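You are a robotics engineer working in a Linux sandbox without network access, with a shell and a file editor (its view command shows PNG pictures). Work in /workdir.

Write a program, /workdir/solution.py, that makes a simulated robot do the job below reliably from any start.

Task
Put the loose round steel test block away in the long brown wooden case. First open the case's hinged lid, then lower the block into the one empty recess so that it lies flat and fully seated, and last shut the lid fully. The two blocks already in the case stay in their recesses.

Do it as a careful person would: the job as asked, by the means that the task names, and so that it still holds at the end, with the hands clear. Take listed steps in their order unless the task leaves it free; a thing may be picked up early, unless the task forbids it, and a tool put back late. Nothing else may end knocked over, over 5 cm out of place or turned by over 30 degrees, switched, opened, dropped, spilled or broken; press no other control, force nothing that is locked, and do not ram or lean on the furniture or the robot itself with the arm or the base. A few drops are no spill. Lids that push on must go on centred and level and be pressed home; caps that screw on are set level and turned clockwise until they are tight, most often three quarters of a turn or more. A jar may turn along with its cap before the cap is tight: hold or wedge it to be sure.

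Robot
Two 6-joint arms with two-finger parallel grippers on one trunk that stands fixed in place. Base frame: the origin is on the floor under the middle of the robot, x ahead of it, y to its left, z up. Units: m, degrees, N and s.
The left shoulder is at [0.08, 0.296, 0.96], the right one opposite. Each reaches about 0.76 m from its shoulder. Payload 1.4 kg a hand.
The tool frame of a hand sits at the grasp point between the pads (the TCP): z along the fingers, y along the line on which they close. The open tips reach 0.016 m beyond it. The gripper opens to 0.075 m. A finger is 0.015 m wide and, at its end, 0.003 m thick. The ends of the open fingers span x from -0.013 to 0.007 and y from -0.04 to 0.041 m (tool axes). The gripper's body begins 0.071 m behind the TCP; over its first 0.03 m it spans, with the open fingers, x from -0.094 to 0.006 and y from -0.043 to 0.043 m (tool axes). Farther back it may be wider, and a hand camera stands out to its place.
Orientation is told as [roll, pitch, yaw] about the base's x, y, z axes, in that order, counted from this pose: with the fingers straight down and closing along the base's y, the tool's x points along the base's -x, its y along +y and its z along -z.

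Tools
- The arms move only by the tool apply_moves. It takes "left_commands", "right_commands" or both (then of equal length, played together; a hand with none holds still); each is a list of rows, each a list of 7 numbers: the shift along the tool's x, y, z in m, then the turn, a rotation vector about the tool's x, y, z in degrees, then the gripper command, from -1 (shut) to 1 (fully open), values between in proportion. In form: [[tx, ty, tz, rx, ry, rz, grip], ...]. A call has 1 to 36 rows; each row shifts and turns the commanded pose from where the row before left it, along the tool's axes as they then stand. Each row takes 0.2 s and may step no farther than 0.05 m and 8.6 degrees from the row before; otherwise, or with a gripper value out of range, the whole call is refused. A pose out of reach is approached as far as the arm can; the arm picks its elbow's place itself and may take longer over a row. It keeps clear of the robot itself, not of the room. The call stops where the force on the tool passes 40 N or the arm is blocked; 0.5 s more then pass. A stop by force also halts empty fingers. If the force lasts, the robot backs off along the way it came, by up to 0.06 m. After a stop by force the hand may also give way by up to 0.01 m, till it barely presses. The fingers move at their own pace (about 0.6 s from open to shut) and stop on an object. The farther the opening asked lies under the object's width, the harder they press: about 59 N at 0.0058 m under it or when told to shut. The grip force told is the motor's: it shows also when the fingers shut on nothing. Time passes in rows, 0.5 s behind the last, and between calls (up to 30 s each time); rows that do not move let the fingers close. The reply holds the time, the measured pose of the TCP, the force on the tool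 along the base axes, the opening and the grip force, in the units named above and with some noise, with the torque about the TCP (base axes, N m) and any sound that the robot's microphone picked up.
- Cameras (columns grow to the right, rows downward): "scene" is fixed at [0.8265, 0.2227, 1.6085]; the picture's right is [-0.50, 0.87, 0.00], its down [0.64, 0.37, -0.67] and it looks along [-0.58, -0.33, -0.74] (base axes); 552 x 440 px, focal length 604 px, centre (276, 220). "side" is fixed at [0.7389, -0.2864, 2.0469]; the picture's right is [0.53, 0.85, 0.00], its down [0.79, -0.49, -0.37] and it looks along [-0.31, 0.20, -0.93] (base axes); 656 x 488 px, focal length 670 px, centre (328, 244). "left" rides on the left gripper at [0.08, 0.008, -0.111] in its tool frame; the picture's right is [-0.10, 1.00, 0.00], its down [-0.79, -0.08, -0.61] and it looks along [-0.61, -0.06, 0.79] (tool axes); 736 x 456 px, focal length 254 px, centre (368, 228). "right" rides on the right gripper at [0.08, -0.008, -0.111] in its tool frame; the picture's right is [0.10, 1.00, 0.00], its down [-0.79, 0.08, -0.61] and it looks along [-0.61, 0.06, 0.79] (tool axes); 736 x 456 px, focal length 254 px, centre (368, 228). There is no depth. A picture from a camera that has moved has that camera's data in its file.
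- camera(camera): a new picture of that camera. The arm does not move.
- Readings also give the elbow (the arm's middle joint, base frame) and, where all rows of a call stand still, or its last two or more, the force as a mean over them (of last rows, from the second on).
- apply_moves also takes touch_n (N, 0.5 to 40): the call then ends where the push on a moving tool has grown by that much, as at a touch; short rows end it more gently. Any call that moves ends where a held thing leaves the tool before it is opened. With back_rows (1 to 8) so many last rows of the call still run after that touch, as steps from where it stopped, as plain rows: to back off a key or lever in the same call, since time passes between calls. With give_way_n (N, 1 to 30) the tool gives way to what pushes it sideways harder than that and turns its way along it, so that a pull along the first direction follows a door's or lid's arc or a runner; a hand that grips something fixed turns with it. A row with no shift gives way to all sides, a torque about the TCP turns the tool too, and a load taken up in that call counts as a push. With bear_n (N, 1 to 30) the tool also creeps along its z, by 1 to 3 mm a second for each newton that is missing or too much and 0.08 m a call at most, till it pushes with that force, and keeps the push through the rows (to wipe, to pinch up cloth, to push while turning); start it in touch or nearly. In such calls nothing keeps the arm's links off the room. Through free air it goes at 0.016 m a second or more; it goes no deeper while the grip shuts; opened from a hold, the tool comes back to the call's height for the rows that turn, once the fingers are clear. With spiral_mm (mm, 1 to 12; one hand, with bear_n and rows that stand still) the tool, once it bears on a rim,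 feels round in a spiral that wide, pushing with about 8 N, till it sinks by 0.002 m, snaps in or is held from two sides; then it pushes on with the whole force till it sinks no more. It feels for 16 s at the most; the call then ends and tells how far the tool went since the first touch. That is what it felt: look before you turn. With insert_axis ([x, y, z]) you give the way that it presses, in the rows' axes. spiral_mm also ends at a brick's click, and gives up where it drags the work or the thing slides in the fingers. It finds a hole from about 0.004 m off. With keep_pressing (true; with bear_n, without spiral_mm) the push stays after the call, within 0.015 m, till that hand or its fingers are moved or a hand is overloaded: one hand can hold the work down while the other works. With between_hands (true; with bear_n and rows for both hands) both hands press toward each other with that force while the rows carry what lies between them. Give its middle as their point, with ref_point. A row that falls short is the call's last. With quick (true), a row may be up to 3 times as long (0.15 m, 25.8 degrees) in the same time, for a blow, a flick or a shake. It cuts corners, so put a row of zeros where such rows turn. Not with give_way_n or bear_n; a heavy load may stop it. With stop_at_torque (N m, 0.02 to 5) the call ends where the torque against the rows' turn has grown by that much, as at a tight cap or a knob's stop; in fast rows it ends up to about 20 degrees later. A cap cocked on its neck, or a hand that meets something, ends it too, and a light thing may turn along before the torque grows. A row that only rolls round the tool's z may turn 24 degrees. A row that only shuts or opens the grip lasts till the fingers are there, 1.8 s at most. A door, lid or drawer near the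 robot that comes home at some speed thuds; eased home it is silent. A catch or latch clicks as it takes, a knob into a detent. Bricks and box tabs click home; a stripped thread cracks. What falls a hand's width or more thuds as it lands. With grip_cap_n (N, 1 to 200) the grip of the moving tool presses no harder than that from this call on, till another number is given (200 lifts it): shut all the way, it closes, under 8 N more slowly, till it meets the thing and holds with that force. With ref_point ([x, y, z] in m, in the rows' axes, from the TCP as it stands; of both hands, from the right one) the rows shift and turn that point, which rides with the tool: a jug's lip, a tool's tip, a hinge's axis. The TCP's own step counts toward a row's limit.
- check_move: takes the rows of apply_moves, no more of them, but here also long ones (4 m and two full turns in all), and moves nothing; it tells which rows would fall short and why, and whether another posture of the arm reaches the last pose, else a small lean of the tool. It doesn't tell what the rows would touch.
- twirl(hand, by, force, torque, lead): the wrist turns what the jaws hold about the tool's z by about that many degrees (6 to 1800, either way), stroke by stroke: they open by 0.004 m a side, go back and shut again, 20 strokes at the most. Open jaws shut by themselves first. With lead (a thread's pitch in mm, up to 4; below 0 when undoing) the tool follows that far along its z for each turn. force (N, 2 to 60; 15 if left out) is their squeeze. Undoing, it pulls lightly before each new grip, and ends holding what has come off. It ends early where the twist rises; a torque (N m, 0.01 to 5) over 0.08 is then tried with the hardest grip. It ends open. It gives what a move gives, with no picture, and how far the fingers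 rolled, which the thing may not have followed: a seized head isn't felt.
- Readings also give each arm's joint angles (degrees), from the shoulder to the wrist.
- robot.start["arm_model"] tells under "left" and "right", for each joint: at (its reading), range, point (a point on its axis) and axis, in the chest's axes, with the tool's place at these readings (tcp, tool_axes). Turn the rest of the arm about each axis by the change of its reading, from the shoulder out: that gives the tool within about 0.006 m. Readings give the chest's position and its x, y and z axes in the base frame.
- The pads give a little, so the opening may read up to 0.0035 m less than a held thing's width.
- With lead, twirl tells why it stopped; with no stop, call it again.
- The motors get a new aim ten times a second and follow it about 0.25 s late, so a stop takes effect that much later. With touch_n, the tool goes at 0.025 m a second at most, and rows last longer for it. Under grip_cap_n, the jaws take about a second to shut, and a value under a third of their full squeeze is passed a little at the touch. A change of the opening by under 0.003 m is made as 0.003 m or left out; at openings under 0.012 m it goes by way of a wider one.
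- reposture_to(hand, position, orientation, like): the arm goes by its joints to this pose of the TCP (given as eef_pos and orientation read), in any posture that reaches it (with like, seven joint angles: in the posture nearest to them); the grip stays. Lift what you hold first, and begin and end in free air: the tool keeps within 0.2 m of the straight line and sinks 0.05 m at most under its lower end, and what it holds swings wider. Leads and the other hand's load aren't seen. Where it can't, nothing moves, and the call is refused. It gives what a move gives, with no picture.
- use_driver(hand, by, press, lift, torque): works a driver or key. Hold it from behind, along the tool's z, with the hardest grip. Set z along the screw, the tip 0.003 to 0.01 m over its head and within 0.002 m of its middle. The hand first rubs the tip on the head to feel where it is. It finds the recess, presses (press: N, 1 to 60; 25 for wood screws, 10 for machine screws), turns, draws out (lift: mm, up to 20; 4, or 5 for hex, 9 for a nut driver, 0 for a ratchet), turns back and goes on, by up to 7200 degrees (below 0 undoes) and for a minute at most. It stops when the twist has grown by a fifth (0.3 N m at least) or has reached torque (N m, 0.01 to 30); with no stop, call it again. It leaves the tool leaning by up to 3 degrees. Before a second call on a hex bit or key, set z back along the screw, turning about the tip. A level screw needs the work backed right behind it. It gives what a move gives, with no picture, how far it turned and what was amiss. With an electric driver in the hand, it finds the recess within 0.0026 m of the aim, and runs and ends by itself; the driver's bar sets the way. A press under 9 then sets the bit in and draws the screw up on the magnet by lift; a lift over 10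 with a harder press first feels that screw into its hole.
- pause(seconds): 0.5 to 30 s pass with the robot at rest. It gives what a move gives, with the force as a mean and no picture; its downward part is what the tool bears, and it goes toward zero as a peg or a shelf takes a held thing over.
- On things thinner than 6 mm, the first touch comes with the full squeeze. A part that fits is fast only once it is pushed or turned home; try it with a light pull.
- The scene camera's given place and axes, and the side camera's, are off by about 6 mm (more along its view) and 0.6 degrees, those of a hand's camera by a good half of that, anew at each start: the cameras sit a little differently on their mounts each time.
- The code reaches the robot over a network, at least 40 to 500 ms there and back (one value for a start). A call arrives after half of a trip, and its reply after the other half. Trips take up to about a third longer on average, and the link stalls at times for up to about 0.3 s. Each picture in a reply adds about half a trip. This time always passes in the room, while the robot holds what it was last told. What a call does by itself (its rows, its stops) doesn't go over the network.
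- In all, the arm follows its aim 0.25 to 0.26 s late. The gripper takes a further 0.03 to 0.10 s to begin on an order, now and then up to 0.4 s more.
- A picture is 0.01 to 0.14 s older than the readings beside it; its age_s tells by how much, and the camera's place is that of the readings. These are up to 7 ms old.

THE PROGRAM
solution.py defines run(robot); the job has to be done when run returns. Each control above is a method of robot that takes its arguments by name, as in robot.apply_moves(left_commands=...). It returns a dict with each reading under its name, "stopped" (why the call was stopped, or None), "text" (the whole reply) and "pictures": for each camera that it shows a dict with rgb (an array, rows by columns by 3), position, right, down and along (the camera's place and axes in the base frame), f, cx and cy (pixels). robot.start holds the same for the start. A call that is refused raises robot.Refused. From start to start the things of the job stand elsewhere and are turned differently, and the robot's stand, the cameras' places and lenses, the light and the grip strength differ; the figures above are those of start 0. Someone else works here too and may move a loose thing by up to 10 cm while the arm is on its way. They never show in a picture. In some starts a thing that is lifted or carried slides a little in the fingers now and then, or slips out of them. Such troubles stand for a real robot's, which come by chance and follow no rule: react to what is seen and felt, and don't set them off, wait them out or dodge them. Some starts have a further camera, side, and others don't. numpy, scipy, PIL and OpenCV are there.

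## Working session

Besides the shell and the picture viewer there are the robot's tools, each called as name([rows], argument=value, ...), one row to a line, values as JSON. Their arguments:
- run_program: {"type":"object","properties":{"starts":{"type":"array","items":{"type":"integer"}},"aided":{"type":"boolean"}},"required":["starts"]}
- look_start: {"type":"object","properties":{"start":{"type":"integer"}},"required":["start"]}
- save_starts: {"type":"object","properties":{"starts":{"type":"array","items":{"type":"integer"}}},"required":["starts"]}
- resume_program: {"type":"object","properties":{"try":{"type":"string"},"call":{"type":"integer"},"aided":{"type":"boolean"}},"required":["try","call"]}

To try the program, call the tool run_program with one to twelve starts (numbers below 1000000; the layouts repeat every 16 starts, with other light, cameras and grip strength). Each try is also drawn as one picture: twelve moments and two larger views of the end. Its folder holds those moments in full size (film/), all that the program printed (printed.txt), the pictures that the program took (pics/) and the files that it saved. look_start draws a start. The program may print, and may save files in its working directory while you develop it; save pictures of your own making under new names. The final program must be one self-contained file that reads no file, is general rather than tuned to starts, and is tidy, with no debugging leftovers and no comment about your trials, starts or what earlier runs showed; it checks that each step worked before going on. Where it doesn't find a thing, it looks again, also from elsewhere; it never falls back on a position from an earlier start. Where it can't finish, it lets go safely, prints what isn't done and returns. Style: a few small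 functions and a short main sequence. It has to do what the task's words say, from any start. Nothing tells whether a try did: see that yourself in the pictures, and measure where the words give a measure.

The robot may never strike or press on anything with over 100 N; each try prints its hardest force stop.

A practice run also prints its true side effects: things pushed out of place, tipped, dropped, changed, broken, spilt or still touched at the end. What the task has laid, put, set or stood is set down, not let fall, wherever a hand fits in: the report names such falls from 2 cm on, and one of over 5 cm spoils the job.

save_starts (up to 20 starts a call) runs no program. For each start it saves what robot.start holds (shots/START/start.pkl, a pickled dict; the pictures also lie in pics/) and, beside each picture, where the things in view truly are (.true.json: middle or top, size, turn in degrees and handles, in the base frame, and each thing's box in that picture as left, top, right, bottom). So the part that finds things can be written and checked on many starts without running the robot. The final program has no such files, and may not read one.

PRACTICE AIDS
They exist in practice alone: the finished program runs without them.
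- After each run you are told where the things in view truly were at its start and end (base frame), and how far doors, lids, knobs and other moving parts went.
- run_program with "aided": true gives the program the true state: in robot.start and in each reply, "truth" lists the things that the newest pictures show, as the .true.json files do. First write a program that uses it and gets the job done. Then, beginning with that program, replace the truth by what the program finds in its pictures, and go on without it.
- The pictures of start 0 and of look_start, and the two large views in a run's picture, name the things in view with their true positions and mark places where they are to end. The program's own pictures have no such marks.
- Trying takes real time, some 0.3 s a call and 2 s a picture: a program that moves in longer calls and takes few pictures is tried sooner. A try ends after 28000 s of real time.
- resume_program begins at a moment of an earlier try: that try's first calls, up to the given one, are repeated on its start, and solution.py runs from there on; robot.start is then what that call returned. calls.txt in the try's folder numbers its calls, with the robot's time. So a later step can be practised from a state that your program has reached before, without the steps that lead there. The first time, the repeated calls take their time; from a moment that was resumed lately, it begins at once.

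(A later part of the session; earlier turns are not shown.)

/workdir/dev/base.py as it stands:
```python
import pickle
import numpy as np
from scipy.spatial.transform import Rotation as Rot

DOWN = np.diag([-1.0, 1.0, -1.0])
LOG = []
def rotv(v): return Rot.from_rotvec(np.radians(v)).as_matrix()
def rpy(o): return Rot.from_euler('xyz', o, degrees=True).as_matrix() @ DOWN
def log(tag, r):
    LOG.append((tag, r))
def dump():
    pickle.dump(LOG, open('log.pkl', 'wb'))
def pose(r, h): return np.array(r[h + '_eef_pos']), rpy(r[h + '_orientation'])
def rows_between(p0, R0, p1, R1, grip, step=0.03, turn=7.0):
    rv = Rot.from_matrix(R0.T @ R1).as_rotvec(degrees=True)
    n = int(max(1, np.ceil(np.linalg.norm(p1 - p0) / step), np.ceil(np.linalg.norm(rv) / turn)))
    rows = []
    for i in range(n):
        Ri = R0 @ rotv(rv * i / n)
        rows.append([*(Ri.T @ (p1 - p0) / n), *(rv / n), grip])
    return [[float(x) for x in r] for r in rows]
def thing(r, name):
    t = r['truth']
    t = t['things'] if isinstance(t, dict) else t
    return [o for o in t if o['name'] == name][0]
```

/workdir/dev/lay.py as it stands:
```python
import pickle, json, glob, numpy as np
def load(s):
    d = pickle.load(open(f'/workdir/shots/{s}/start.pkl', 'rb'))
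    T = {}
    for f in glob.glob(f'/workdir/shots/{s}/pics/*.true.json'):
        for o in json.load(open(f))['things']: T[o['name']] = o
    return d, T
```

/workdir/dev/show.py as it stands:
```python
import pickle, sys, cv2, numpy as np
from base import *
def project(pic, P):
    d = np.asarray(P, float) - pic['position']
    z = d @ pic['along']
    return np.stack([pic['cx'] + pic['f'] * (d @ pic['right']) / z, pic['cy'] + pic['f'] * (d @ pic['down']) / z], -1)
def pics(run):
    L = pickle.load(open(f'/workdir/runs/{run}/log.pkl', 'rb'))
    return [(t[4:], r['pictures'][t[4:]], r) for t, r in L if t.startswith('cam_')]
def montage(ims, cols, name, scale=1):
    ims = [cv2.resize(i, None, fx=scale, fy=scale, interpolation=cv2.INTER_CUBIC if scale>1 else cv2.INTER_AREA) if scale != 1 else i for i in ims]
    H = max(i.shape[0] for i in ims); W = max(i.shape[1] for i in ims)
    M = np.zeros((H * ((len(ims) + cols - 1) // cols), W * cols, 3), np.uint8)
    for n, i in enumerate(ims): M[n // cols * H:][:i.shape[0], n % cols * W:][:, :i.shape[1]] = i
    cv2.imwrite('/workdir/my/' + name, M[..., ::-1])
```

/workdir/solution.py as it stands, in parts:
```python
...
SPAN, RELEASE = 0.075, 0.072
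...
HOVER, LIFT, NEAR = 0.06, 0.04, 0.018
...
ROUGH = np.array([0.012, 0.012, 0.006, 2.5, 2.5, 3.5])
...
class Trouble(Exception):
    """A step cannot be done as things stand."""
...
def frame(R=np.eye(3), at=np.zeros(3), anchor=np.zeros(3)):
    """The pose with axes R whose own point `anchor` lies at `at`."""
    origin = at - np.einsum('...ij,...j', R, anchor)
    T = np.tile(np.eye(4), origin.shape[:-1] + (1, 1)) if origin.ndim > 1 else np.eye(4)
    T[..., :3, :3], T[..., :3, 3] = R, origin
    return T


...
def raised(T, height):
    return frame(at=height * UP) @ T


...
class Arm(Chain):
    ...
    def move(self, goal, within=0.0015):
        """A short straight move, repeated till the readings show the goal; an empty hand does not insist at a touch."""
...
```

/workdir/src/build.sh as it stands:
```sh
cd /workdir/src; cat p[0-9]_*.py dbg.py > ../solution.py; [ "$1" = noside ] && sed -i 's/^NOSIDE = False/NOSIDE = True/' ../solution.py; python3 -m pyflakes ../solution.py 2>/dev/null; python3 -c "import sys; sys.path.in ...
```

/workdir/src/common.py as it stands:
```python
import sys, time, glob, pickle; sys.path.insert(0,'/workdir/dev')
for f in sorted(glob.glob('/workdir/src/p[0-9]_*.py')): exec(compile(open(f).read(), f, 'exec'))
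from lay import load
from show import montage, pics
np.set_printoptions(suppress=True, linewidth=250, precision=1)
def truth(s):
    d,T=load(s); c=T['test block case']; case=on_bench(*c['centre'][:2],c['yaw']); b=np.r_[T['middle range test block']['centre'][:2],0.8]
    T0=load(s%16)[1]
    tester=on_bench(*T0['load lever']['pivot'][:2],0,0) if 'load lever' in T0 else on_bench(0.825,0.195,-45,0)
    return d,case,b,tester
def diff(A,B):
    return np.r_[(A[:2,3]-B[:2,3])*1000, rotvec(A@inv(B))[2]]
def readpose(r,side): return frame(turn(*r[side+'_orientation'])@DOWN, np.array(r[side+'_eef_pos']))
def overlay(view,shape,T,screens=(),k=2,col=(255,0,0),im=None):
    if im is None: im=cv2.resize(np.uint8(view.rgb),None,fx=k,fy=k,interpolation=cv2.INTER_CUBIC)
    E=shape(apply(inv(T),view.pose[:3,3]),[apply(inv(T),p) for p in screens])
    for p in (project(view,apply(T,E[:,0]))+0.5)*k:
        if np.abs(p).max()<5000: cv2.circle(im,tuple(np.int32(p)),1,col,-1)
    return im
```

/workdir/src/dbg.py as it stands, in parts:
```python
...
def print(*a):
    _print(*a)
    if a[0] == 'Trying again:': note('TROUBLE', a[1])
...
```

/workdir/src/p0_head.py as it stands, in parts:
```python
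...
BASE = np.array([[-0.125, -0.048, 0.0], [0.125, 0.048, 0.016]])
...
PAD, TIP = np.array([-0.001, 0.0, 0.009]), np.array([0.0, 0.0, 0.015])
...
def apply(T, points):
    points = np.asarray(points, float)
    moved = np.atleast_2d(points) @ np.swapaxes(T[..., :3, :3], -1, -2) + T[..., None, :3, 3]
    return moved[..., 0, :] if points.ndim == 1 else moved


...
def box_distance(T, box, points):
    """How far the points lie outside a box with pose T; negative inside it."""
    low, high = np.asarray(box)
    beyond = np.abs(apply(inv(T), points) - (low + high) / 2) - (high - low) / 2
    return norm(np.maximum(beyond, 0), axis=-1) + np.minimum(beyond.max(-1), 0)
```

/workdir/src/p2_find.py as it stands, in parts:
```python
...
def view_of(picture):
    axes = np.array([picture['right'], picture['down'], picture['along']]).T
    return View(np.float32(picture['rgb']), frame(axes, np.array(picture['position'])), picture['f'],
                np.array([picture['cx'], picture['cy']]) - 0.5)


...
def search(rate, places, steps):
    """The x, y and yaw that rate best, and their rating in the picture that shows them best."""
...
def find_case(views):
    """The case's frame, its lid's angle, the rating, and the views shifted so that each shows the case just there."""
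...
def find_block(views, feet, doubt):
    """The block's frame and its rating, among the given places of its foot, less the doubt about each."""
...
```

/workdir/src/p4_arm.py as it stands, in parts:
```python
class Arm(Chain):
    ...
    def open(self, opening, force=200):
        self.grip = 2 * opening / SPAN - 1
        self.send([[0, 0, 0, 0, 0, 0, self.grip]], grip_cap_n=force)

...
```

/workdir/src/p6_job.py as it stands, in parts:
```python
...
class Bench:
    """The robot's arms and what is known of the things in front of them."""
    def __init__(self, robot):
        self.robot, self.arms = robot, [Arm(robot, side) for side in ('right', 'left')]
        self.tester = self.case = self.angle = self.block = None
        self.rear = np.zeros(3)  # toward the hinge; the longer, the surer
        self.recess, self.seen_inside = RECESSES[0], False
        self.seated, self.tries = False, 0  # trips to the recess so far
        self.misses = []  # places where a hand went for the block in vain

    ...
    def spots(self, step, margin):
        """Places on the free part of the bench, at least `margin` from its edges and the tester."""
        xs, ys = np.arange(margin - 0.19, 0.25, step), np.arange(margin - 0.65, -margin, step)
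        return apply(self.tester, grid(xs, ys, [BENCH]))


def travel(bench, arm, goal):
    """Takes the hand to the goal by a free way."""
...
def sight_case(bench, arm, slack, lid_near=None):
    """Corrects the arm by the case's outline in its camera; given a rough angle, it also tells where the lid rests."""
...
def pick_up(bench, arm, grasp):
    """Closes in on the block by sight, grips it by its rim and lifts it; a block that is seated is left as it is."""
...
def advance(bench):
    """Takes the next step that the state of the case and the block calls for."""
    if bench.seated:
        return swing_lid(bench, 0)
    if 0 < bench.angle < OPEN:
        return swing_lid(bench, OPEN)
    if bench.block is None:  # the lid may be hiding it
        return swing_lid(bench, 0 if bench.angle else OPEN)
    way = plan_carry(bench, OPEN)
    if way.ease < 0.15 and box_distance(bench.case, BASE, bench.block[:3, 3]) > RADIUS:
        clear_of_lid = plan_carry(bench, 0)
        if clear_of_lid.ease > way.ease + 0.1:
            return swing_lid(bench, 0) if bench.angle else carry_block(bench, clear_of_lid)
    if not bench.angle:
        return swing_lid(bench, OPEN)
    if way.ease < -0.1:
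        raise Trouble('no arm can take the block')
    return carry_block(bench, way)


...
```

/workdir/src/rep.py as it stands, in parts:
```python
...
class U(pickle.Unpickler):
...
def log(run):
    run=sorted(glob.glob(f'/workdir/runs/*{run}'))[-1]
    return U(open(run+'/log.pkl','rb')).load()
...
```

run_program(starts=[616,617,618,619,620,621,622,623])

```text
start 616: the program ran to its end; ended at 223 s after 96 calls; force stops 0; side effects: none; picture: runs/033_start616/film.png
truly, at the start (base frame, m): block case lid middle [0.578, -0.047, 0.828], turned to -0.0 degrees (shut 0.0, open 105.0); middle range test block middle [0.392, 0.043, 0.806], turned 95.0 degrees; block case top [0.578, -0.047, 0.807], turned -42.0 degrees; load lever middle [0.466, 0.261, 0.942], turned to -0.0 degrees (shut 0.0, open 60.0); handwheel middle [0.425, 0.4, 1.009], turned to -0.0 degrees (shut -1350.0, open 1560.0); anvil middle [0.428, 0.4, 1.129], slid to -0.0 (shut -0.03, open 0.035); hardness tester power switch middle [0.328, 0.343, 1.371], turned to 10.0 degrees (shut -10.0, open 10.0); test block case middle [0.578, -0.047, 0.808], turned -42.0 degrees; load dial middle [0.45, 0.272, 1.41], turned to 60.0 degrees (shut -60.0, open 60.0)
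truly, at the end (base frame, m): block case lid middle [0.578, -0.047, 0.828], turned to -0.0 degrees (shut 0.0, open 105.0); middle range test block middle [0.577, -0.046, 0.813], turned 150.0 degrees; block case top [0.578, -0.047, 0.807], turned -42.0 degrees; handwheel middle [0.425, 0.4, 1.009], turned to -0.0 degrees (shut -1350.0, open 1560.0); load lever middle [0.466, 0.261, 0.942], turned to -0.0 degrees (shut 0.0, open 60.0); anvil middle [0.428, 0.4, 1.129], slid to -0.0 (shut -0.03, open 0.035); hardness tester power switch middle [0.328, 0.343, 1.371], turned to 10.0 degrees (shut -10.0, open 10.0)
truly, parts that move: block case lid turns from 0 (shut) to 105 (open) degrees: -0 at the start, -0 to 105 on the way, -0 at the end; load lever turns from 0 (shut) to 60 (open) degrees: -0 at the start, -0 to -0 on the way, -0 at the end; handwheel turns from -1350 (shut) to 1560 (open) degrees: -0 at the start, -0 to -0 on the way, -0 at the end; anvil slides from -30 (shut) to 35 (open) mm: -0 at the start, -0 to -0 on the way, -0 at the end; hardness tester power switch turns from -10 (shut) to 10 (open) degrees: 10 at the start, 10 to 10 on the way, 10 at the end; load dial turns from -60 (shut) to 60 (open) degrees: 60 at the start, 60 to 60 on the way, 60 at the end; diamond indenter slides from 0 (shut) to 5 (open) mm: -0 at the start, -0 to -0 on the way, -0 at the end
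Trying again: the block does not show as expected

start 617: the program ran to its end; ended at 244 s after 107 calls; force stops 0; side effects: none; picture: runs/033_start617/film.png
truly, at the start (base frame, m): block case lid middle [0.517, -0.151, 0.828], turned to -0.0 degrees (shut 0.0, open 105.0); middle range test block middle [0.418, 0.01, 0.806], turned 40.0 degrees; block case top [0.517, -0.15, 0.807], turned 0.0 degrees; load lever middle [0.466, 0.261, 0.942], turned to -0.0 degrees (shut 0.0, open 60.0); handwheel middle [0.425, 0.4, 1.009], turned to -0.0 degrees (shut -1350.0, open 1560.0); anvil middle [0.428, 0.4, 1.129], slid to -0.0 (shut -0.03, open 0.035); test block case middle [0.517, -0.15, 0.808], turned 0.0 degrees
truly, at the end (base frame, m): block case lid middle [0.518, -0.15, 0.828], turned to -0.0 degrees (shut 0.0, open 105.0); middle range test block middle [0.518, -0.149, 0.813], turned 103.0 degrees; block case top [0.518, -0.15, 0.807], turned 0.0 degrees; handwheel middle [0.425, 0.4, 1.009], turned to -0.0 degrees (shut -1350.0, open 1560.0); load lever middle [0.466, 0.261, 0.942], turned to -0.0 degrees (shut 0.0, open 60.0); anvil middle [0.428, 0.4, 1.129], slid to -0.0 (shut -0.03, open 0.035); test block case middle [0.518, -0.15, 0.808], turned 0.0 degrees
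truly, parts that move: block case lid turns from 0 (shut) to 105 (open) degrees: -0 at the start, -0 to 105 on the way, -0 at the end; load lever turns from 0 (shut) to 60 (open) degrees: -0 at the start, -0 to -0 on the way, -0 at the end; handwheel turns from -1350 (shut) to 1560 (open) degrees: -0 at the start, -0 to -0 on the way, -0 at the end; anvil slides from -30 (shut) to 35 (open) mm: -0 at the start, -0 to -0 on the way, -0 at the end; diamond indenter slides from 0 (shut) to 5 (open) mm: -0 at the start, -0 to -0 on the way, -0 at the end
Trying again: the block does not show as expected

start 618: the program ran to its end; ended at 397 s after 174 calls; force stops 0; side effects: none; picture: runs/033_start618/film.png
truly, at the start (base frame, m): block case lid middle [0.553, -0.11, 0.828], turned to -0.0 degrees (shut 0.0, open 105.0); middle range test block middle [0.454, 0.065, 0.806], turned -63.0 degrees; block case top [0.553, -0.11, 0.807], turned 25.0 degrees; handwheel middle [0.475, 0.35, 1.009], turned to -0.0 degrees (shut -1350.0, open 1560.0); anvil middle [0.478, 0.35, 1.129], slid to -0.0 (shut -0.03, open 0.035); load lever middle [0.516, 0.211, 0.942], turned to -0.0 degrees (shut 0.0, open 60.0); test block case middle [0.553, -0.11, 0.808], turned 25.0 degrees
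truly, at the end (base frame, m): block case lid middle [0.554, -0.108, 0.828], turned to -0.0 degrees (shut 0.0, open 105.0); middle range test block middle [0.554, -0.108, 0.813], turned 73.0 degrees; block case top [0.554, -0.108, 0.807], turned 25.0 degrees; handwheel middle [0.475, 0.35, 1.009], turned to -0.0 degrees (shut -1350.0, open 1560.0); anvil middle [0.478, 0.35, 1.129], slid to -0.0 (shut -0.03, open 0.035); load lever middle [0.516, 0.211, 0.942], turned to -0.0 degrees (shut 0.0, open 60.0); test block case middle [0.554, -0.108, 0.808], turned 25.0 degrees
truly, parts that move: block case lid turns from 0 (shut) to 105 (open) degrees: -0 at the start, -0 to 105 on the way, -0 at the end; handwheel turns from -1350 (shut) to 1560 (open) degrees: -0 at the start, -0 to -0 on the way, -0 at the end; anvil slides from -30 (shut) to 35 (open) mm: -0 at the start, -0 to -0 on the way, -0 at the end; load lever turns from 0 (shut) to 60 (open) degrees: -0 at the start, -0 to -0 on the way, -0 at the end
Trying again: stopped in row 26 (right hand): the held thing left the tool; the commanded pose is now the measured one
Trying again: stopped in row 30 (right hand): the held thing left the tool; the commanded pose is now the measured one
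Trying again: the block does not show as expected

start 619: the program ran to its end; ended at 256 s after 120 calls; force stops 0; side effects: none; picture: runs/033_start619/film.png
truly, at the start (base frame, m): block case lid middle [0.555, 0.015, 0.828], turned to -0.0 degrees (shut 0.0, open 105.0); middle range test block middle [0.365, 0.116, 0.806], turned 15.0 degrees; block case top [0.555, 0.015, 0.807], turned -117.0 degrees; load lever middle [0.466, 0.261, 0.942], turned to -0.0 degrees (shut 0.0, open 60.0); handwheel middle [0.424, 0.4, 1.009], turned to -0.0 degrees (shut -1350.0, open 1560.0); anvil middle [0.428, 0.4, 1.129], slid to -0.0 (shut -0.03, open 0.035); magnifying glass middle [0.693, -0.27, 0.809], turned 5.0 degrees; test block case middle [0.555, 0.015, 0.808], turned -117.0 degrees
truly, at the end (base frame, m): block case lid middle [0.555, 0.015, 0.828], turned to -0.0 degrees (shut 0.0, open 105.0); block case top [0.556, 0.015, 0.807], turned -117.0 degrees; handwheel middle [0.424, 0.4, 1.009], turned to -0.0 degrees (shut -1350.0, open 1560.0); load lever middle [0.466, 0.261, 0.942], turned to -0.0 degrees (shut 0.0, open 60.0); anvil middle [0.428, 0.4, 1.129], slid to -0.0 (shut -0.03, open 0.035)
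truly, parts that move: block case lid turns from 0 (shut) to 105 (open) degrees: -0 at the start, -0 to 105 on the way, -0 at the end; load lever turns from 0 (shut) to 60 (open) degrees: -0 at the start, -0 to -0 on the way, -0 at the end; handwheel turns from -1350 (shut) to 1560 (open) degrees: -0 at the start, -0 to -0 on the way, -0 at the end; anvil slides from -30 (shut) to 35 (open) mm: -0 at the start, -0 to -0 on the way, -0 at the end

start 620: the program ran to its end; ended at 204 s after 80 calls; force stops 0; side effects: none; picture: runs/033_start620/film.png
truly, at the start (base frame, m): block case lid middle [0.55, -0.014, 0.828], turned to -0.0 degrees (shut 0.0, open 105.0); middle range test block middle [0.365, -0.027, 0.806], turned -127.0 degrees; block case top [0.55, -0.014, 0.807], turned -58.0 degrees; load lever middle [0.466, 0.161, 0.942], turned to -0.0 degrees (shut 0.0, open 60.0); handwheel middle [0.425, 0.3, 1.009], turned to -0.0 degrees (shut -1350.0, open 1560.0); anvil middle [0.428, 0.3, 1.129], slid to -0.0 (shut -0.03, open 0.035); test block case middle [0.55, -0.014, 0.808], turned -58.0 degrees; hardness tester power switch middle [0.328, 0.243, 1.371], turned to 10.0 degrees (shut -10.0, open 10.0)
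truly, at the end (base frame, m): block case lid middle [0.55, -0.014, 0.828], turned to -0.0 degrees (shut 0.0, open 105.0); middle range test block middle [0.552, -0.012, 0.813], turned -146.0 degrees; block case top [0.55, -0.014, 0.807], turned -58.0 degrees; handwheel middle [0.425, 0.3, 1.009], turned to -0.0 degrees (shut -1350.0, open 1560.0); anvil middle [0.428, 0.3, 1.129], slid to -0.0 (shut -0.03, open 0.035); load lever middle [0.466, 0.161, 0.942], turned to -0.0 degrees (shut 0.0, open 60.0); hardness tester power switch middle [0.328, 0.243, 1.371], turned to 10.0 degrees (shut -10.0, open 10.0); waste beaker middle [0.485, 0.604, 0.831], turned -140.0 degrees
truly, parts that move: block case lid turns from 0 (shut) to 105 (open) degrees: -0 at the start, -0 to 105 on the way, -0 at the end; load lever turns from 0 (shut) to 60 (open) degrees: -0 at the start, -0 to -0 on the way, -0 at the end; handwheel turns from -1350 (shut) to 1560 (open) degrees: -0 at the start, -0 to -0 on the way, -0 at the end; anvil slides from -30 (shut) to 35 (open) mm: -0 at the start, -0 to -0 on the way, -0 at the end; hardness tester power switch turns from -10 (shut) to 10 (open) degrees: 10 at the start, 10 to 10 on the way, 10 at the end

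start 621: the program ran to its end; ended at 273 s after 115 calls; force stops 0; side effects: none; picture: runs/033_start621/film.png
truly, at the start (base frame, m): block case lid middle [0.524, -0.083, 0.828], turned to -0.0 degrees (shut 0.0, open 105.0); middle range test block middle [0.431, 0.053, 0.806], turned 9.0 degrees; block case top [0.524, -0.082, 0.807], turned -6.0 degrees; load lever middle [0.466, 0.261, 0.942], turned to -0.0 degrees (shut 0.0, open 60.0); handwheel middle [0.425, 0.4, 1.009], turned to -0.0 degrees (shut -1350.0, open 1560.0); anvil middle [0.428, 0.4, 1.129], slid to -0.0 (shut -0.03, open 0.035); test block case middle [0.524, -0.082, 0.808], turned -6.0 degrees
truly, at the end (base frame, m): block case lid middle [0.524, -0.082, 0.828], turned to -0.0 degrees (shut 0.0, open 105.0); middle range test block middle [0.523, -0.083, 0.813], turned 117.0 degrees; block case top [0.524, -0.082, 0.807], turned -6.0 degrees; handwheel middle [0.425, 0.4, 1.009], turned to -0.0 degrees (shut -1350.0, open 1560.0); load lever middle [0.466, 0.261, 0.942], turned to -0.0 degrees (shut 0.0, open 60.0); anvil middle [0.428, 0.4, 1.129], slid to -0.0 (shut -0.03, open 0.035); test block case middle [0.524, -0.082, 0.808], turned -6.0 degrees
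truly, parts that move: block case lid turns from 0 (shut) to 105 (open) degrees: -0 at the start, -0 to 105 on the way, -0 at the end; load lever turns from 0 (shut) to 60 (open) degrees: -0 at the start, -0 to -0 on the way, -0 at the end; handwheel turns from -1350 (shut) to 1560 (open) degrees: -0 at the start, -0 to -0 on the way, -0 at the end; anvil slides from -30 (shut) to 35 (open) mm: -0 at the start, -0 to -0 on the way, -0 at the end

start 622: the program ran to its end; ended at 249 s after 97 calls; force stops 0; side effects: none; picture: runs/033_start622/film.png
truly, at the start (base frame, m): block case lid middle [0.507, -0.049, 0.828], turned to -0.0 degrees (shut 0.0, open 105.0); middle range test block middle [0.442, 0.158, 0.806], turned -87.0 degrees; block case top [0.507, -0.049, 0.807], turned 177.0 degrees; test block case middle [0.507, -0.049, 0.808], turned 177.0 degrees; load lever middle [0.516, 0.311, 0.942], turned to -0.0 degrees (shut 0.0, open 60.0); handwheel middle [0.475, 0.45, 1.009], turned to -0.0 degrees (shut -1350.0, open 1560.0)
truly, at the end (base frame, m): block case lid middle [0.507, -0.049, 0.828], turned to -0.0 degrees (shut 0.0, open 105.0); block case top [0.507, -0.049, 0.807], turned 177.0 degrees; handwheel middle [0.475, 0.45, 1.009], turned to -0.0 degrees (shut -1350.0, open 1560.0); load lever middle [0.516, 0.311, 0.942], turned to -0.0 degrees (shut 0.0, open 60.0); test block case middle [0.507, -0.049, 0.808], turned 177.0 degrees
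truly, parts that move: block case lid turns from 0 (shut) to 105 (open) degrees: -0 at the start, -0 to 105 on the way, -0 at the end; load lever turns from 0 (shut) to 60 (open) degrees: -0 at the start, -0 to -0 on the way, -0 at the end; handwheel turns from -1350 (shut) to 1560 (open) degrees: -0 at the start, -0 to -0 on the way, -0 at the end; anvil slides from -30 (shut) to 35 (open) mm: -0 at the start, -0 to -0 on the way, -0 at the end
Trying again: the block does not show as expected

start 623: the program ran to its end; ended at 317 s after 140 calls; force stops 0; side effects: none; picture: runs/033_start623/film.png
truly, at the start (base frame, m): block case lid middle [0.576, 0.032, 0.828], turned to -0.0 degrees (shut 0.0, open 105.0); middle range test block middle [0.373, -0.143, 0.806], turned -22.0 degrees; block case top [0.576, 0.032, 0.807], turned -37.0 degrees; load lever middle [0.466, 0.261, 0.942], turned to -0.0 degrees (shut 0.0, open 60.0); handwheel middle [0.425, 0.4, 1.009], turned to -0.0 degrees (shut -1350.0, open 1560.0); anvil middle [0.428, 0.4, 1.129], slid to -0.0 (shut -0.03, open 0.035); test block case middle [0.576, 0.032, 0.808], turned -37.0 degrees
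truly, at the end (base frame, m): block case lid middle [0.576, 0.032, 0.828], turned to -0.0 degrees (shut 0.0, open 105.0); middle range test block middle [0.576, 0.032, 0.813], turned 3.0 degrees; block case top [0.577, 0.032, 0.807], turned -36.0 degrees; handwheel middle [0.425, 0.4, 1.009], turned to -0.0 degrees (shut -1350.0, open 1560.0); load lever middle [0.466, 0.261, 0.942], turned to -0.0 degrees (shut 0.0, open 60.0); anvil middle [0.428, 0.4, 1.129], slid to -0.0 (shut -0.03, open 0.035)
truly, parts that move: block case lid turns from 0 (shut) to 105 (open) degrees: -0 at the start, -0 to 105 on the way, -0 at the end; load lever turns from 0 (shut) to 60 (open) degrees: -0 at the start, -0 to -0 on the way, -0 at the end; handwheel turns from -1350 (shut) to 1560 (open) degrees: -0 at the start, -0 to -0 on the way, -0 at the end; anvil slides from -30 (shut) to 35 (open) mm: -0 at the start, -0 to -0 on the way, -0 at the end; diamond indenter slides from 0 (shut) to 5 (open) mm: -0 at the start, -0 to -0 on the way, -0 at the end
Trying again: stopped in row 1 (right hand): the held thing left the tool; the commanded pose is now the measured one
Trying again: stopped in row 6 (right hand): the held thing left the tool; the commanded pose is now the measured one
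Trying again: the block does not show as expected
```

```bash
cd /workdir/runs; ls 032_start612 032_start612/pics | tr '\n' ' '; echo; tail -25 032_start613/calls.txt | cut -c1-140
```

```text
032_start612: calls.txt film film.png pics printed.txt solution.py  032_start612/pics: 000_left.json 000_left.png 000_right.json 000_right.png 000_scene.json 000_scene.png 000_side.json 000_side.png 006_scene.json 006_scene.png 007_side.json 007_side.png 008_right.json 008_right.png 009_left.json 009_left.png 014_left.json 014_left.png 020_left.json 020_left.png 024_left.json 024_left.png 034_left.json 034_left.png 041_scene.json 041_scene.png 042_side.json 042_side.png 047_left.json 047_left.png 049_left.json 049_left.png 061_left.json 061_left.png 067_left.json 067_left.png 069_left.json 069_left.png 077_left.json 077_left.png 082_scene.json 082_scene.png 083_side.json 083_side.png 087_left.json 087_left.png 093_left.json 093_left.png 099_left.json 099_left.png 106_left.json 106_left.png 113_scene.json 113_scene.png 114_side.json 114_side.png 
68 159.1 s camera
69 159.5 s camera
70 164.1 s apply_moves
71 171.6 s apply_moves
72 171.9 s camera
73 180.4 s apply_moves
74 181.7 s apply_moves
75 182.9 s apply_moves
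76 184.1 s apply_moves
77 184.4 s camera
78 187.0 s apply_moves
79 188.3 s apply_moves
80 189.5 s apply_moves
81 190.7 s apply_moves
82 190.9 s camera
83 193.1 s apply_moves
84 195.9 s apply_moves
85 203.9 s apply_moves
86 208.7 s apply_moves
87 210.1 s apply_moves
88 210.4 s camera
89 214.6 s apply_moves
90 222.2 s apply_moves
91 222.5 s camera
92 223.0 s camera
```

```bash
cd /workdir/src; cat > endpics.py <<'E'
import sys,glob,json,re,cv2,numpy as np
sys.path.insert(0,'/workdir/dev')
from show import montage, project
from lay import load
ims=[]
for run in sorted(sum((glob.glob(f'/workdir/runs/{a}_start*') for a in sys.argv[1:]),[]),key=lambda p:int(p.split('start')[1])):
    s=int(run.split('start')[1]); c=np.array(load(s%16)[1]['test block case']['centre'])
    fs=sorted(glob.glob(run+'/pics/*_side.png')) or sorted(glob.glob(run+'/pics/*_scene.png'))
    fs=sorted(glob.glob(run+'/pics/*_scene.png'))
    allp=sorted(glob.glob(run+'/pics/*.png'))
    before=[p for p in allp if p<fs[-2] and ('left' in p or 'right' in p)][-1]
    im=cv2.imread(before)[...,::-1]; im=cv2.resize(im[20:330,130:600],(364,240),interpolation=cv2.INTER_AREA).copy()
    cv2.putText(im,str(s),(4,22),0,.8,(255,255,0),2)
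    j=json.load(open(fs[-1][:-3]+'json')); j={k:np.array(v) for k,v in j.items() if k in('position','along','right','down','cx','cy','f')}
    u,v=project(j,c+[0,0,.02]); e=cv2.getRectSubPix(cv2.imread(fs[-1]),(240,240),(float(u),float(v)))[...,::-1]
    ims.append(np.hstack([im,cv2.resize(e,(140,240//1)) if 0 else np.pad(cv2.resize(e,(140,140),interpolation=cv2.INTER_AREA),((50,50),(0,0),(0,0)))]))
montage(ims,4,'ends.png')
E
python3 endpics.py 032 033
```

```text
(no output)
```

View /workdir/my/ends.png

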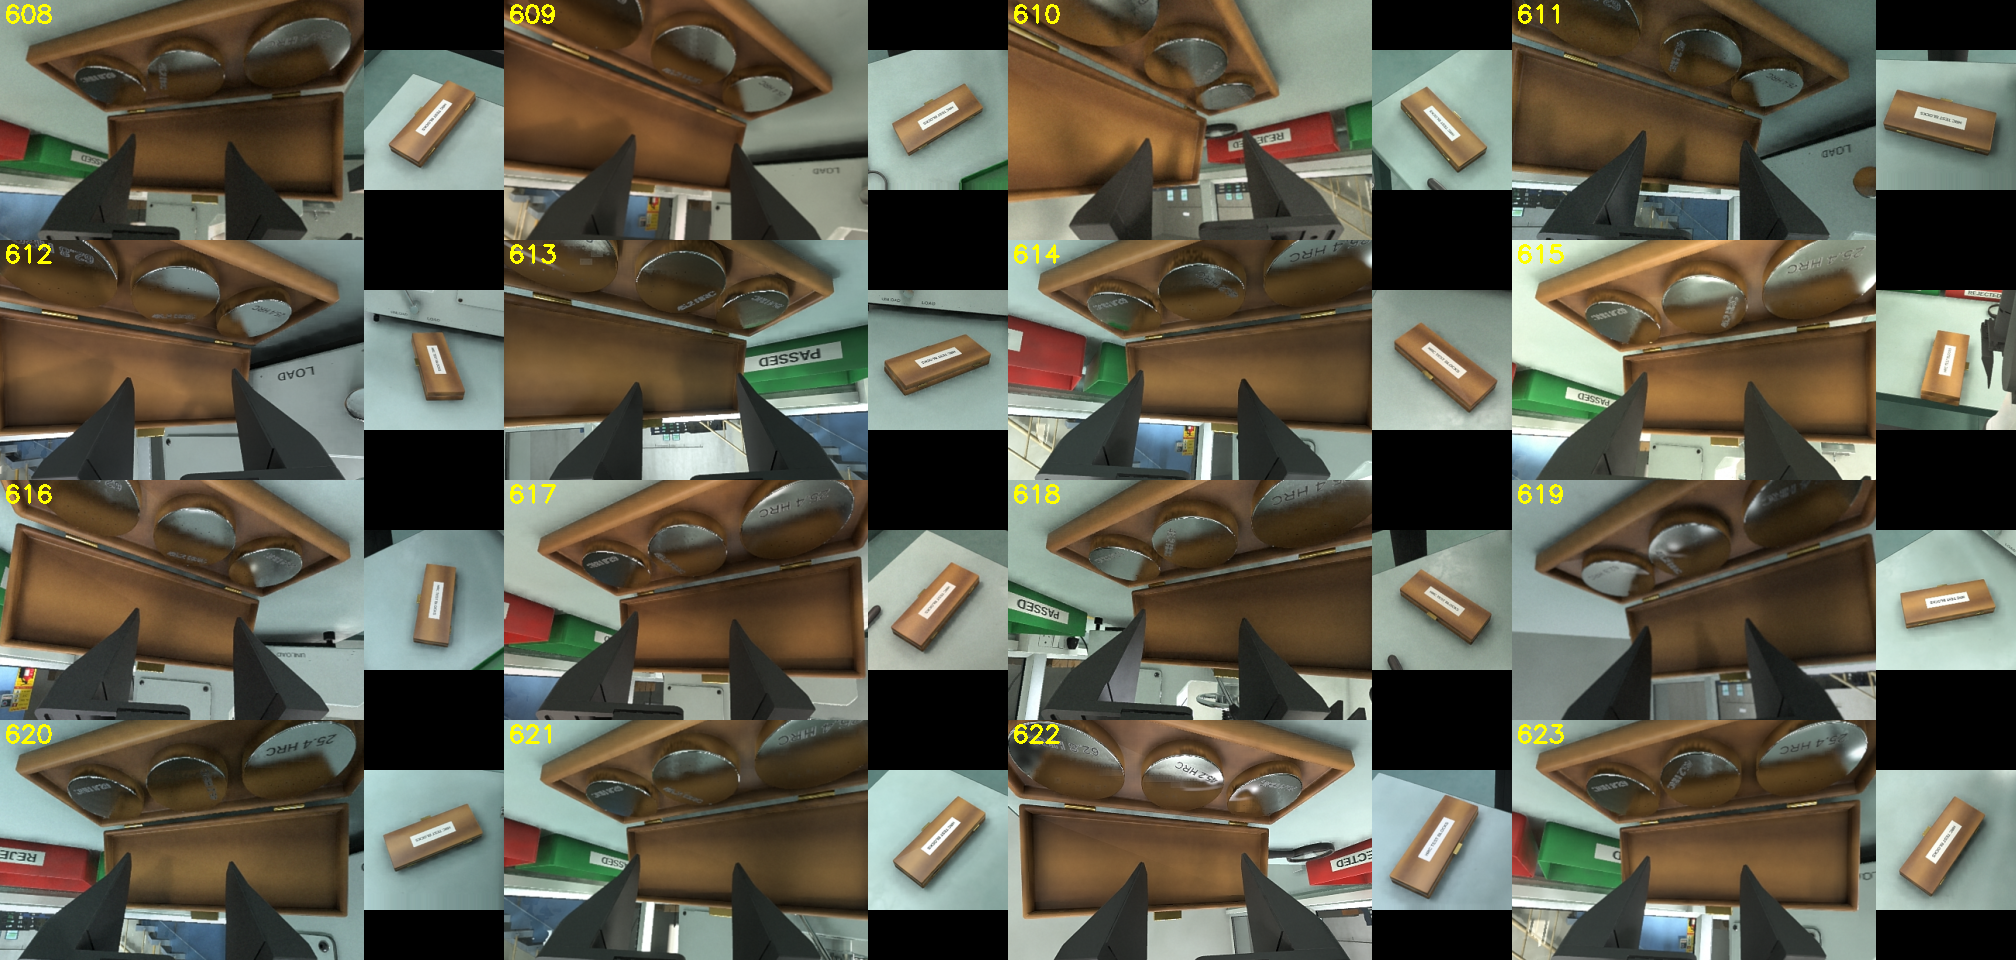

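```bash
cd /workdir/src; cat > t_hist.py <<'E'
exec(open('common.py').read())
import json
from multiprocessing import Pool
cv2.setNumThreads(1)
def V(f):
    j=json.load(open(f[:-3]+'json')); j['rgb']=cv2.imread(f)[...,::-1]; return view_of(j)
def job(s):
    run=glob.glob(f'/workdir/runs/03[2-9]_start{s}')[-1]; d,case,b,tester=truth(s%16); out=[]
    robot=type('R',(),{'start':d}); bench=Bench(robot); bench.tester=tester
    for f,g in list(zip(sorted(glob.glob(run+'/pics/*_scene.png')),sorted(glob.glob(run+'/pics/*_side.png'))))[1:]:
        c,a,q,views=find_case([V(f),V(g)])
        feet=bench.spots(0.003,0.005); feet=feet[box_distance(c,BASE,feet)>0.02]
        T,sc=find_block(views,feet,0)
        out.append(f"{f.split('/')[-1][:3]}:lid{a:.0f} "+(f"blk{np.int32((T[:2,3]-b[:2])*1000)}" if sc>.6 else '-'))
    return f'{s} '+' | '.join(out)
with Pool(2) as p: print('\n'.join(p.map(job,list(map(int,sys.argv[1:])))))
E
python3 t_hist.py 608 609 613 614 616 617 618 619 621 622 623
```

```text
608 006:lid0 blk[-10  -4] | 043:lid105 blk[-4 -4] | 062:lid105 blk[-10 -10] | 101:lid105 - | 138:lid105 - | 162:lid0 -
609 007:lid0 blk[-10   5] | 038:lid105 blk[-13   8] | 061:lid105 blk[88 11] | 101:lid105 - | 128:lid0 -
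613 007:lid0 blk[-4  2] | 042:lid105 blk[-1  5] | 087:lid105 - | 115:lid0 -
614 006:lid0 blk[ 2 -3] | 044:lid105 blk[0 2] | 053:lid105 blk[ 11 -51] | 089:lid105 - | 121:lid0 -
616 006:lid0 blk[3 2] | 037:lid105 blk[9 5] | 047:lid105 blk[51 77] | 089:lid105 - | 118:lid0 -
617 006:lid0 blk[-4  8] | 045:lid105 blk[-1 14] | 061:lid105 blk[43 68] | 101:lid105 - | 132:lid0 -
618 006:lid0 blk[ 3 -6] | 042:lid0 blk[ 3 -6] | 075:lid82 blk[6 0] | 106:lid105 blk[3 2] | 114:lid105 blk[-20 -81] | 144:lid105 blk[-29 -36] | 176:lid105 - | 207:lid0 -
619 007:lid0 blk[ 3 -4] | 041:lid105 blk[ 3 -7] | 081:lid105 - | 117:lid105 - | 146:lid0 -
621 006:lid0 blk[-11   1] | 045:lid105 blk[-11   4] | 080:lid105 blk[-74   1] | 112:lid105 - | 140:lid0 -
622 007:lid0 blk[6 0] | 045:lid105 blk[9 3] | 055:lid105 blk[12 99] | 094:lid105 blk[210 120] | 122:lid0 -
623 007:lid0 blk[ 1 -3] | 041:lid105 blk[ 4 -6] | 066:lid105 blk[-10  -6] | 086:lid105 blk[25  2] | 100:lid105 blk[ 43 101] | 138:lid105 blk[ 352 -142] | 169:lid0 blk[ 349 -135]
```

View /workdir/runs/033_start623/film.png

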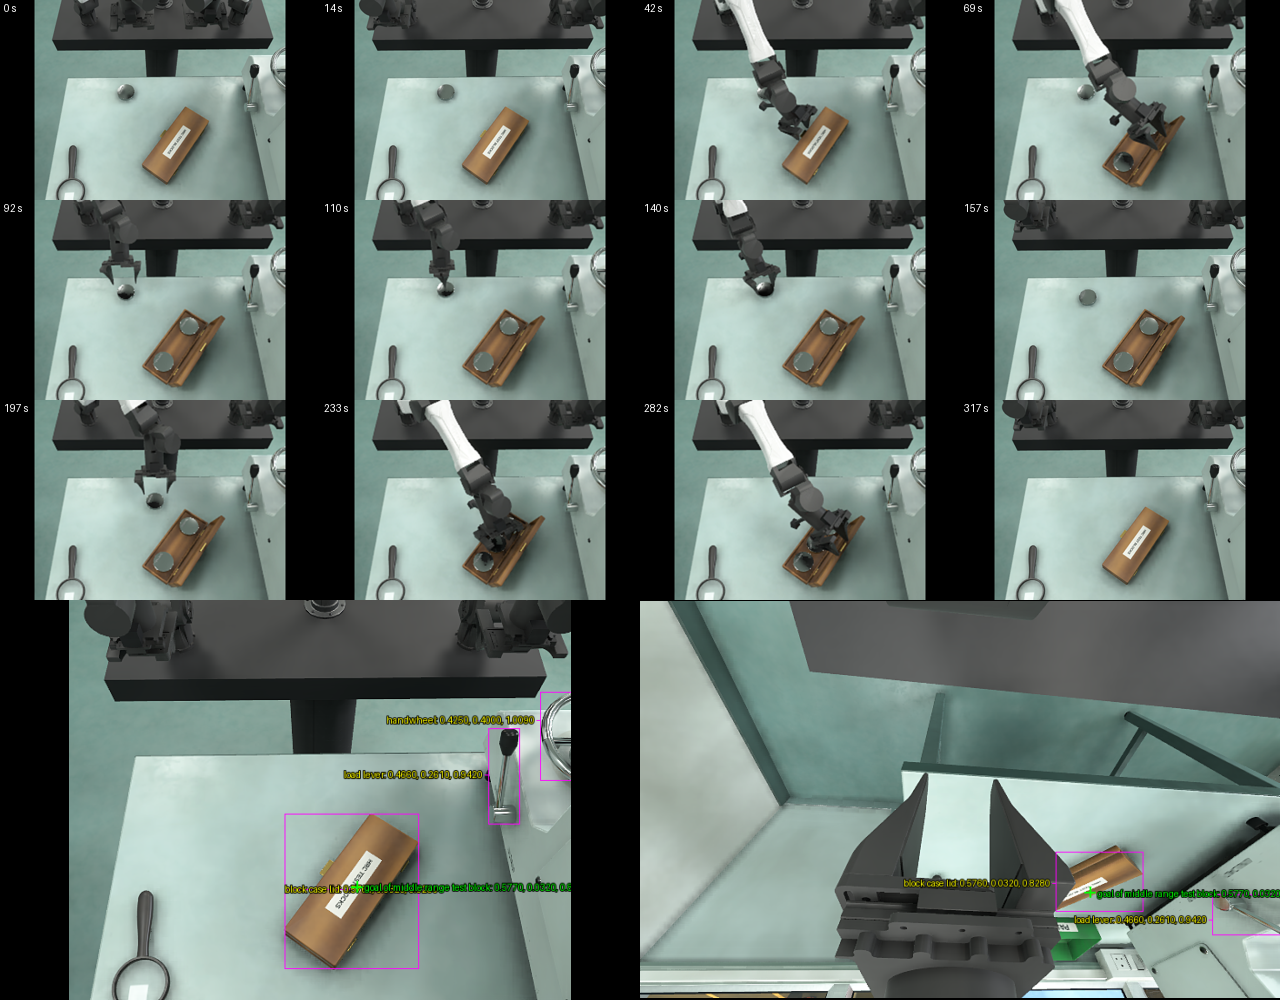

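```bash
cd /workdir/src; cat > t_fp.py <<'E'
exec(open('common.py').read())
import json
from multiprocessing import Pool
cv2.setNumThreads(1)
def V(f):
    j=json.load(open(f[:-3]+'json')); j['rgb']=cv2.imread(f)[...,::-1]; return view_of(j)
def job(run):
    s=int(run.split('start')[1]); d,case,b,tester=truth(s%16); out=[]
    robot=type('R',(),{'start':d}); bench=Bench(robot); bench.tester=tester
    fs=sorted(glob.glob(run+'/pics/*_scene.png')); gs=sorted(glob.glob(run+'/pics/*_side.png'))
    for views in ([V(fs[-2])],[V(fs[-2]),V(gs[-2])]):
        c,a,q,views=find_case(views)
        feet=bench.spots(0.002,0.005); feet=feet[box_distance(c,BASE,feet)>0.01]
        T,sc=find_block(views,feet,0)
        out.append(f"{sc:.2f}@{np.int32(apply(inv(tester),T[:3,3])[:2]*1000)}")
    return f'{s} '+' | '.join(out)
with Pool(2) as p: print('\n'.join(p.map(job,sorted(glob.glob('/workdir/runs/03[23]_start*')))))
E
python3 t_fp.py
```

```text
608 0.49@[  33 -410] | 0.60@[ 231 -619]
609 0.45@[ 149 -378] | 0.48@[ 171 -530]
610 0.59@[-147 -477] | 0.56@[-149 -462]
611 0.41@[  43 -298] | 0.60@[-181 -522]
612 0.48@[ 75 -18] | 0.59@[-183 -645]
613 0.37@[ 191 -216] | 0.51@[ 229 -462]
614 0.45@[ 233 -314] | 0.56@[ 179 -532]
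615 0.60@[ 229 -579] | 0.62@[ 229 -577]
616 0.44@[ 209 -334] | 0.53@[ 119 -617]
617 0.49@[ 123 -342] | 0.50@[ 117 -330]
618 0.44@[-140 -360] | 0.53@[ 229 -494]
619 0.39@[  89 -384] | 0.50@[ 249 -536]
620 0.60@[ 227 -522] | 0.57@[ 229 -520]
621 0.39@[-126 -338] | 0.47@[ 115 -268]
622 0.43@[-76  -6] | 0.61@[123 -56]
623 0.49@[ 209 -226] | 0.67@[ 235 -565]
```

```bash
cd /workdir/src; cat > t_slips.py <<'E'
exec(open('common.py').read())
from rep import U
import os,re
seen=set()
for run in [r for r in sorted(glob.glob('/workdir/runs/*_start*')) if os.path.exists(r+'/log.pkl') and int(r.split('/')[-1][:3])>=14]:
    s=int(run.split('start')[1]); L=U(open(run+'/log.pkl','rb')).load(); d,case,b,tester=truth(s%16); prev=None; t0=None
    for k,r in L:
        if k!='apply_moves': continue
        side='left' if 'left_commands' in r['args'] else 'right'
        held=abs(r[side+'_grip_width']-0.063)<0.005 and r['args'][side+'_commands'][-1][6]<0
        if held and t0 is None: t0=r['time']; p0=np.array(r[side+'_eef_pos'])
        if r['stopped'] and 'left the tool' in r['stopped'] and t0 is not None:
            p=apply(readpose(r,side),PAD)
            print(run[14:],'row',re.search(r'row (\d+)',r['stopped'])[1],'of',len(r['args'][side+'_commands']),'dt %.1f'%(r['time']-t0),'moved %.0f'%(norm(p[:2]-p0[:2])*1000),'in case',np.int32(apply(inv(case),p)*1000),'from',np.int32(apply(inv(case),p0)[:2]*1000))
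        if not held: t0=None
E
python3 t_slips.py
```

```text
019_start0 row 7 of 28 dt 7.2 moved 106 in case [ 54 236 142] from [  4 329]
020_start4 row 6 of 6 dt 2.6 moved 8 in case [  18 -243   58] from [  16 -252]
020_start6 row 6 of 28 dt 6.9 moved 10 in case [ 5 10 95] from [-1  3]
020_start8 row 3 of 3 dt 4.0 moved 19 in case [-200  -40   70] from [-206  -59]
021_start26 row 1 of 29 dt 5.9 moved 15 in case [ -2 205  71] from [-18 205]
022_start97 row 21 of 25 dt 9.0 moved 160 in case [-21 -17  81] from [ -29 -177]
024_start326 row 3 of 3 dt 4.5 moved 18 in case [-215  -32   68] from [-224  -48]
026_start413 row 5 of 30 dt 6.7 moved 7 in case [-63 181 136] from [-58 176]
026_start413 row 6 of 6 dt 2.5 moved 6 in case [-61 173  48] from [-67 173]
027_start417 row 7 of 25 dt 6.7 moved 70 in case [-136 -157   81] from [-134 -227]
027_start429 row 3 of 3 dt 3.9 moved 20 in case [ -9 135  78] from [-26 146]
027_start429 row 1 of 25 dt 5.6 moved 13 in case [17 81 77] from [ 7 90]
028_start454 row 6 of 28 dt 6.5 moved 32 in case [-167   29   94] from [-197   40]
030_start494 row 11 of 25 dt 7.1 moved 99 in case [  21 -121   64] from [  79 -201]
```

```bash
cd /workdir/src; python3 - <<'E'
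s=open('p6_job.py').read()
a="""    if way.ease < -0.1:
        raise Trouble('no arm can take the block')
"""
assert a in s
s=s.replace(a,"""    if way.ease < -0.1:
        bench.misses.append(bench.block[:3, 3])
        raise Trouble('no arm can take the block')
""")
s=s.replace("# places where a hand went for the block in vain","# places where the block seemed to be but could not be taken")
open('p6_job.py','w').write(s)
E
cat > hook4.py <<'E'

_cb, _dropped = carry_block, []
DROPS = {(569, -37): (0, -40), (492, -15): (40, 0), (582, 173): (0, -58), (602, -68): (-45, -25), (578, -47): (70, -10), (550, -14): (-20, -22), (576, 32): (-60, -52), (555, 15): (22, 0)}
def carry_block(bench, way):
    if _dropped or box_distance(bench.case, BASE, way.goal) > 0: return _cb(bench, way)
    _dropped.append(1); arm = way.arm
    key = min(DROPS, key=lambda k: norm(bench.case[:2, 3] * 1000 - k)); off = np.r_[DROPS[key], 0] / 1000
    try: pick_up(bench, arm, way.pick)
    except Trouble: _dropped.clear(); raise
    bench.tries += 1
    goal = frame(at=bench.case[:3, :3] @ off) @ raised(way.place, LIFT)
    travel(bench, arm, goal); sight_case(bench, arm, ROUGH); arm.move(goal)
    arm.open(SPAN); print('DROP', DROPS[key])
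    raise Trouble('dropped')
E
sh build.sh; cat hook4.py >> ../solution.py; python3 -c "import sys; sys.path.insert(0,'/workdir'); import solution"
```

```text
(no output)
```

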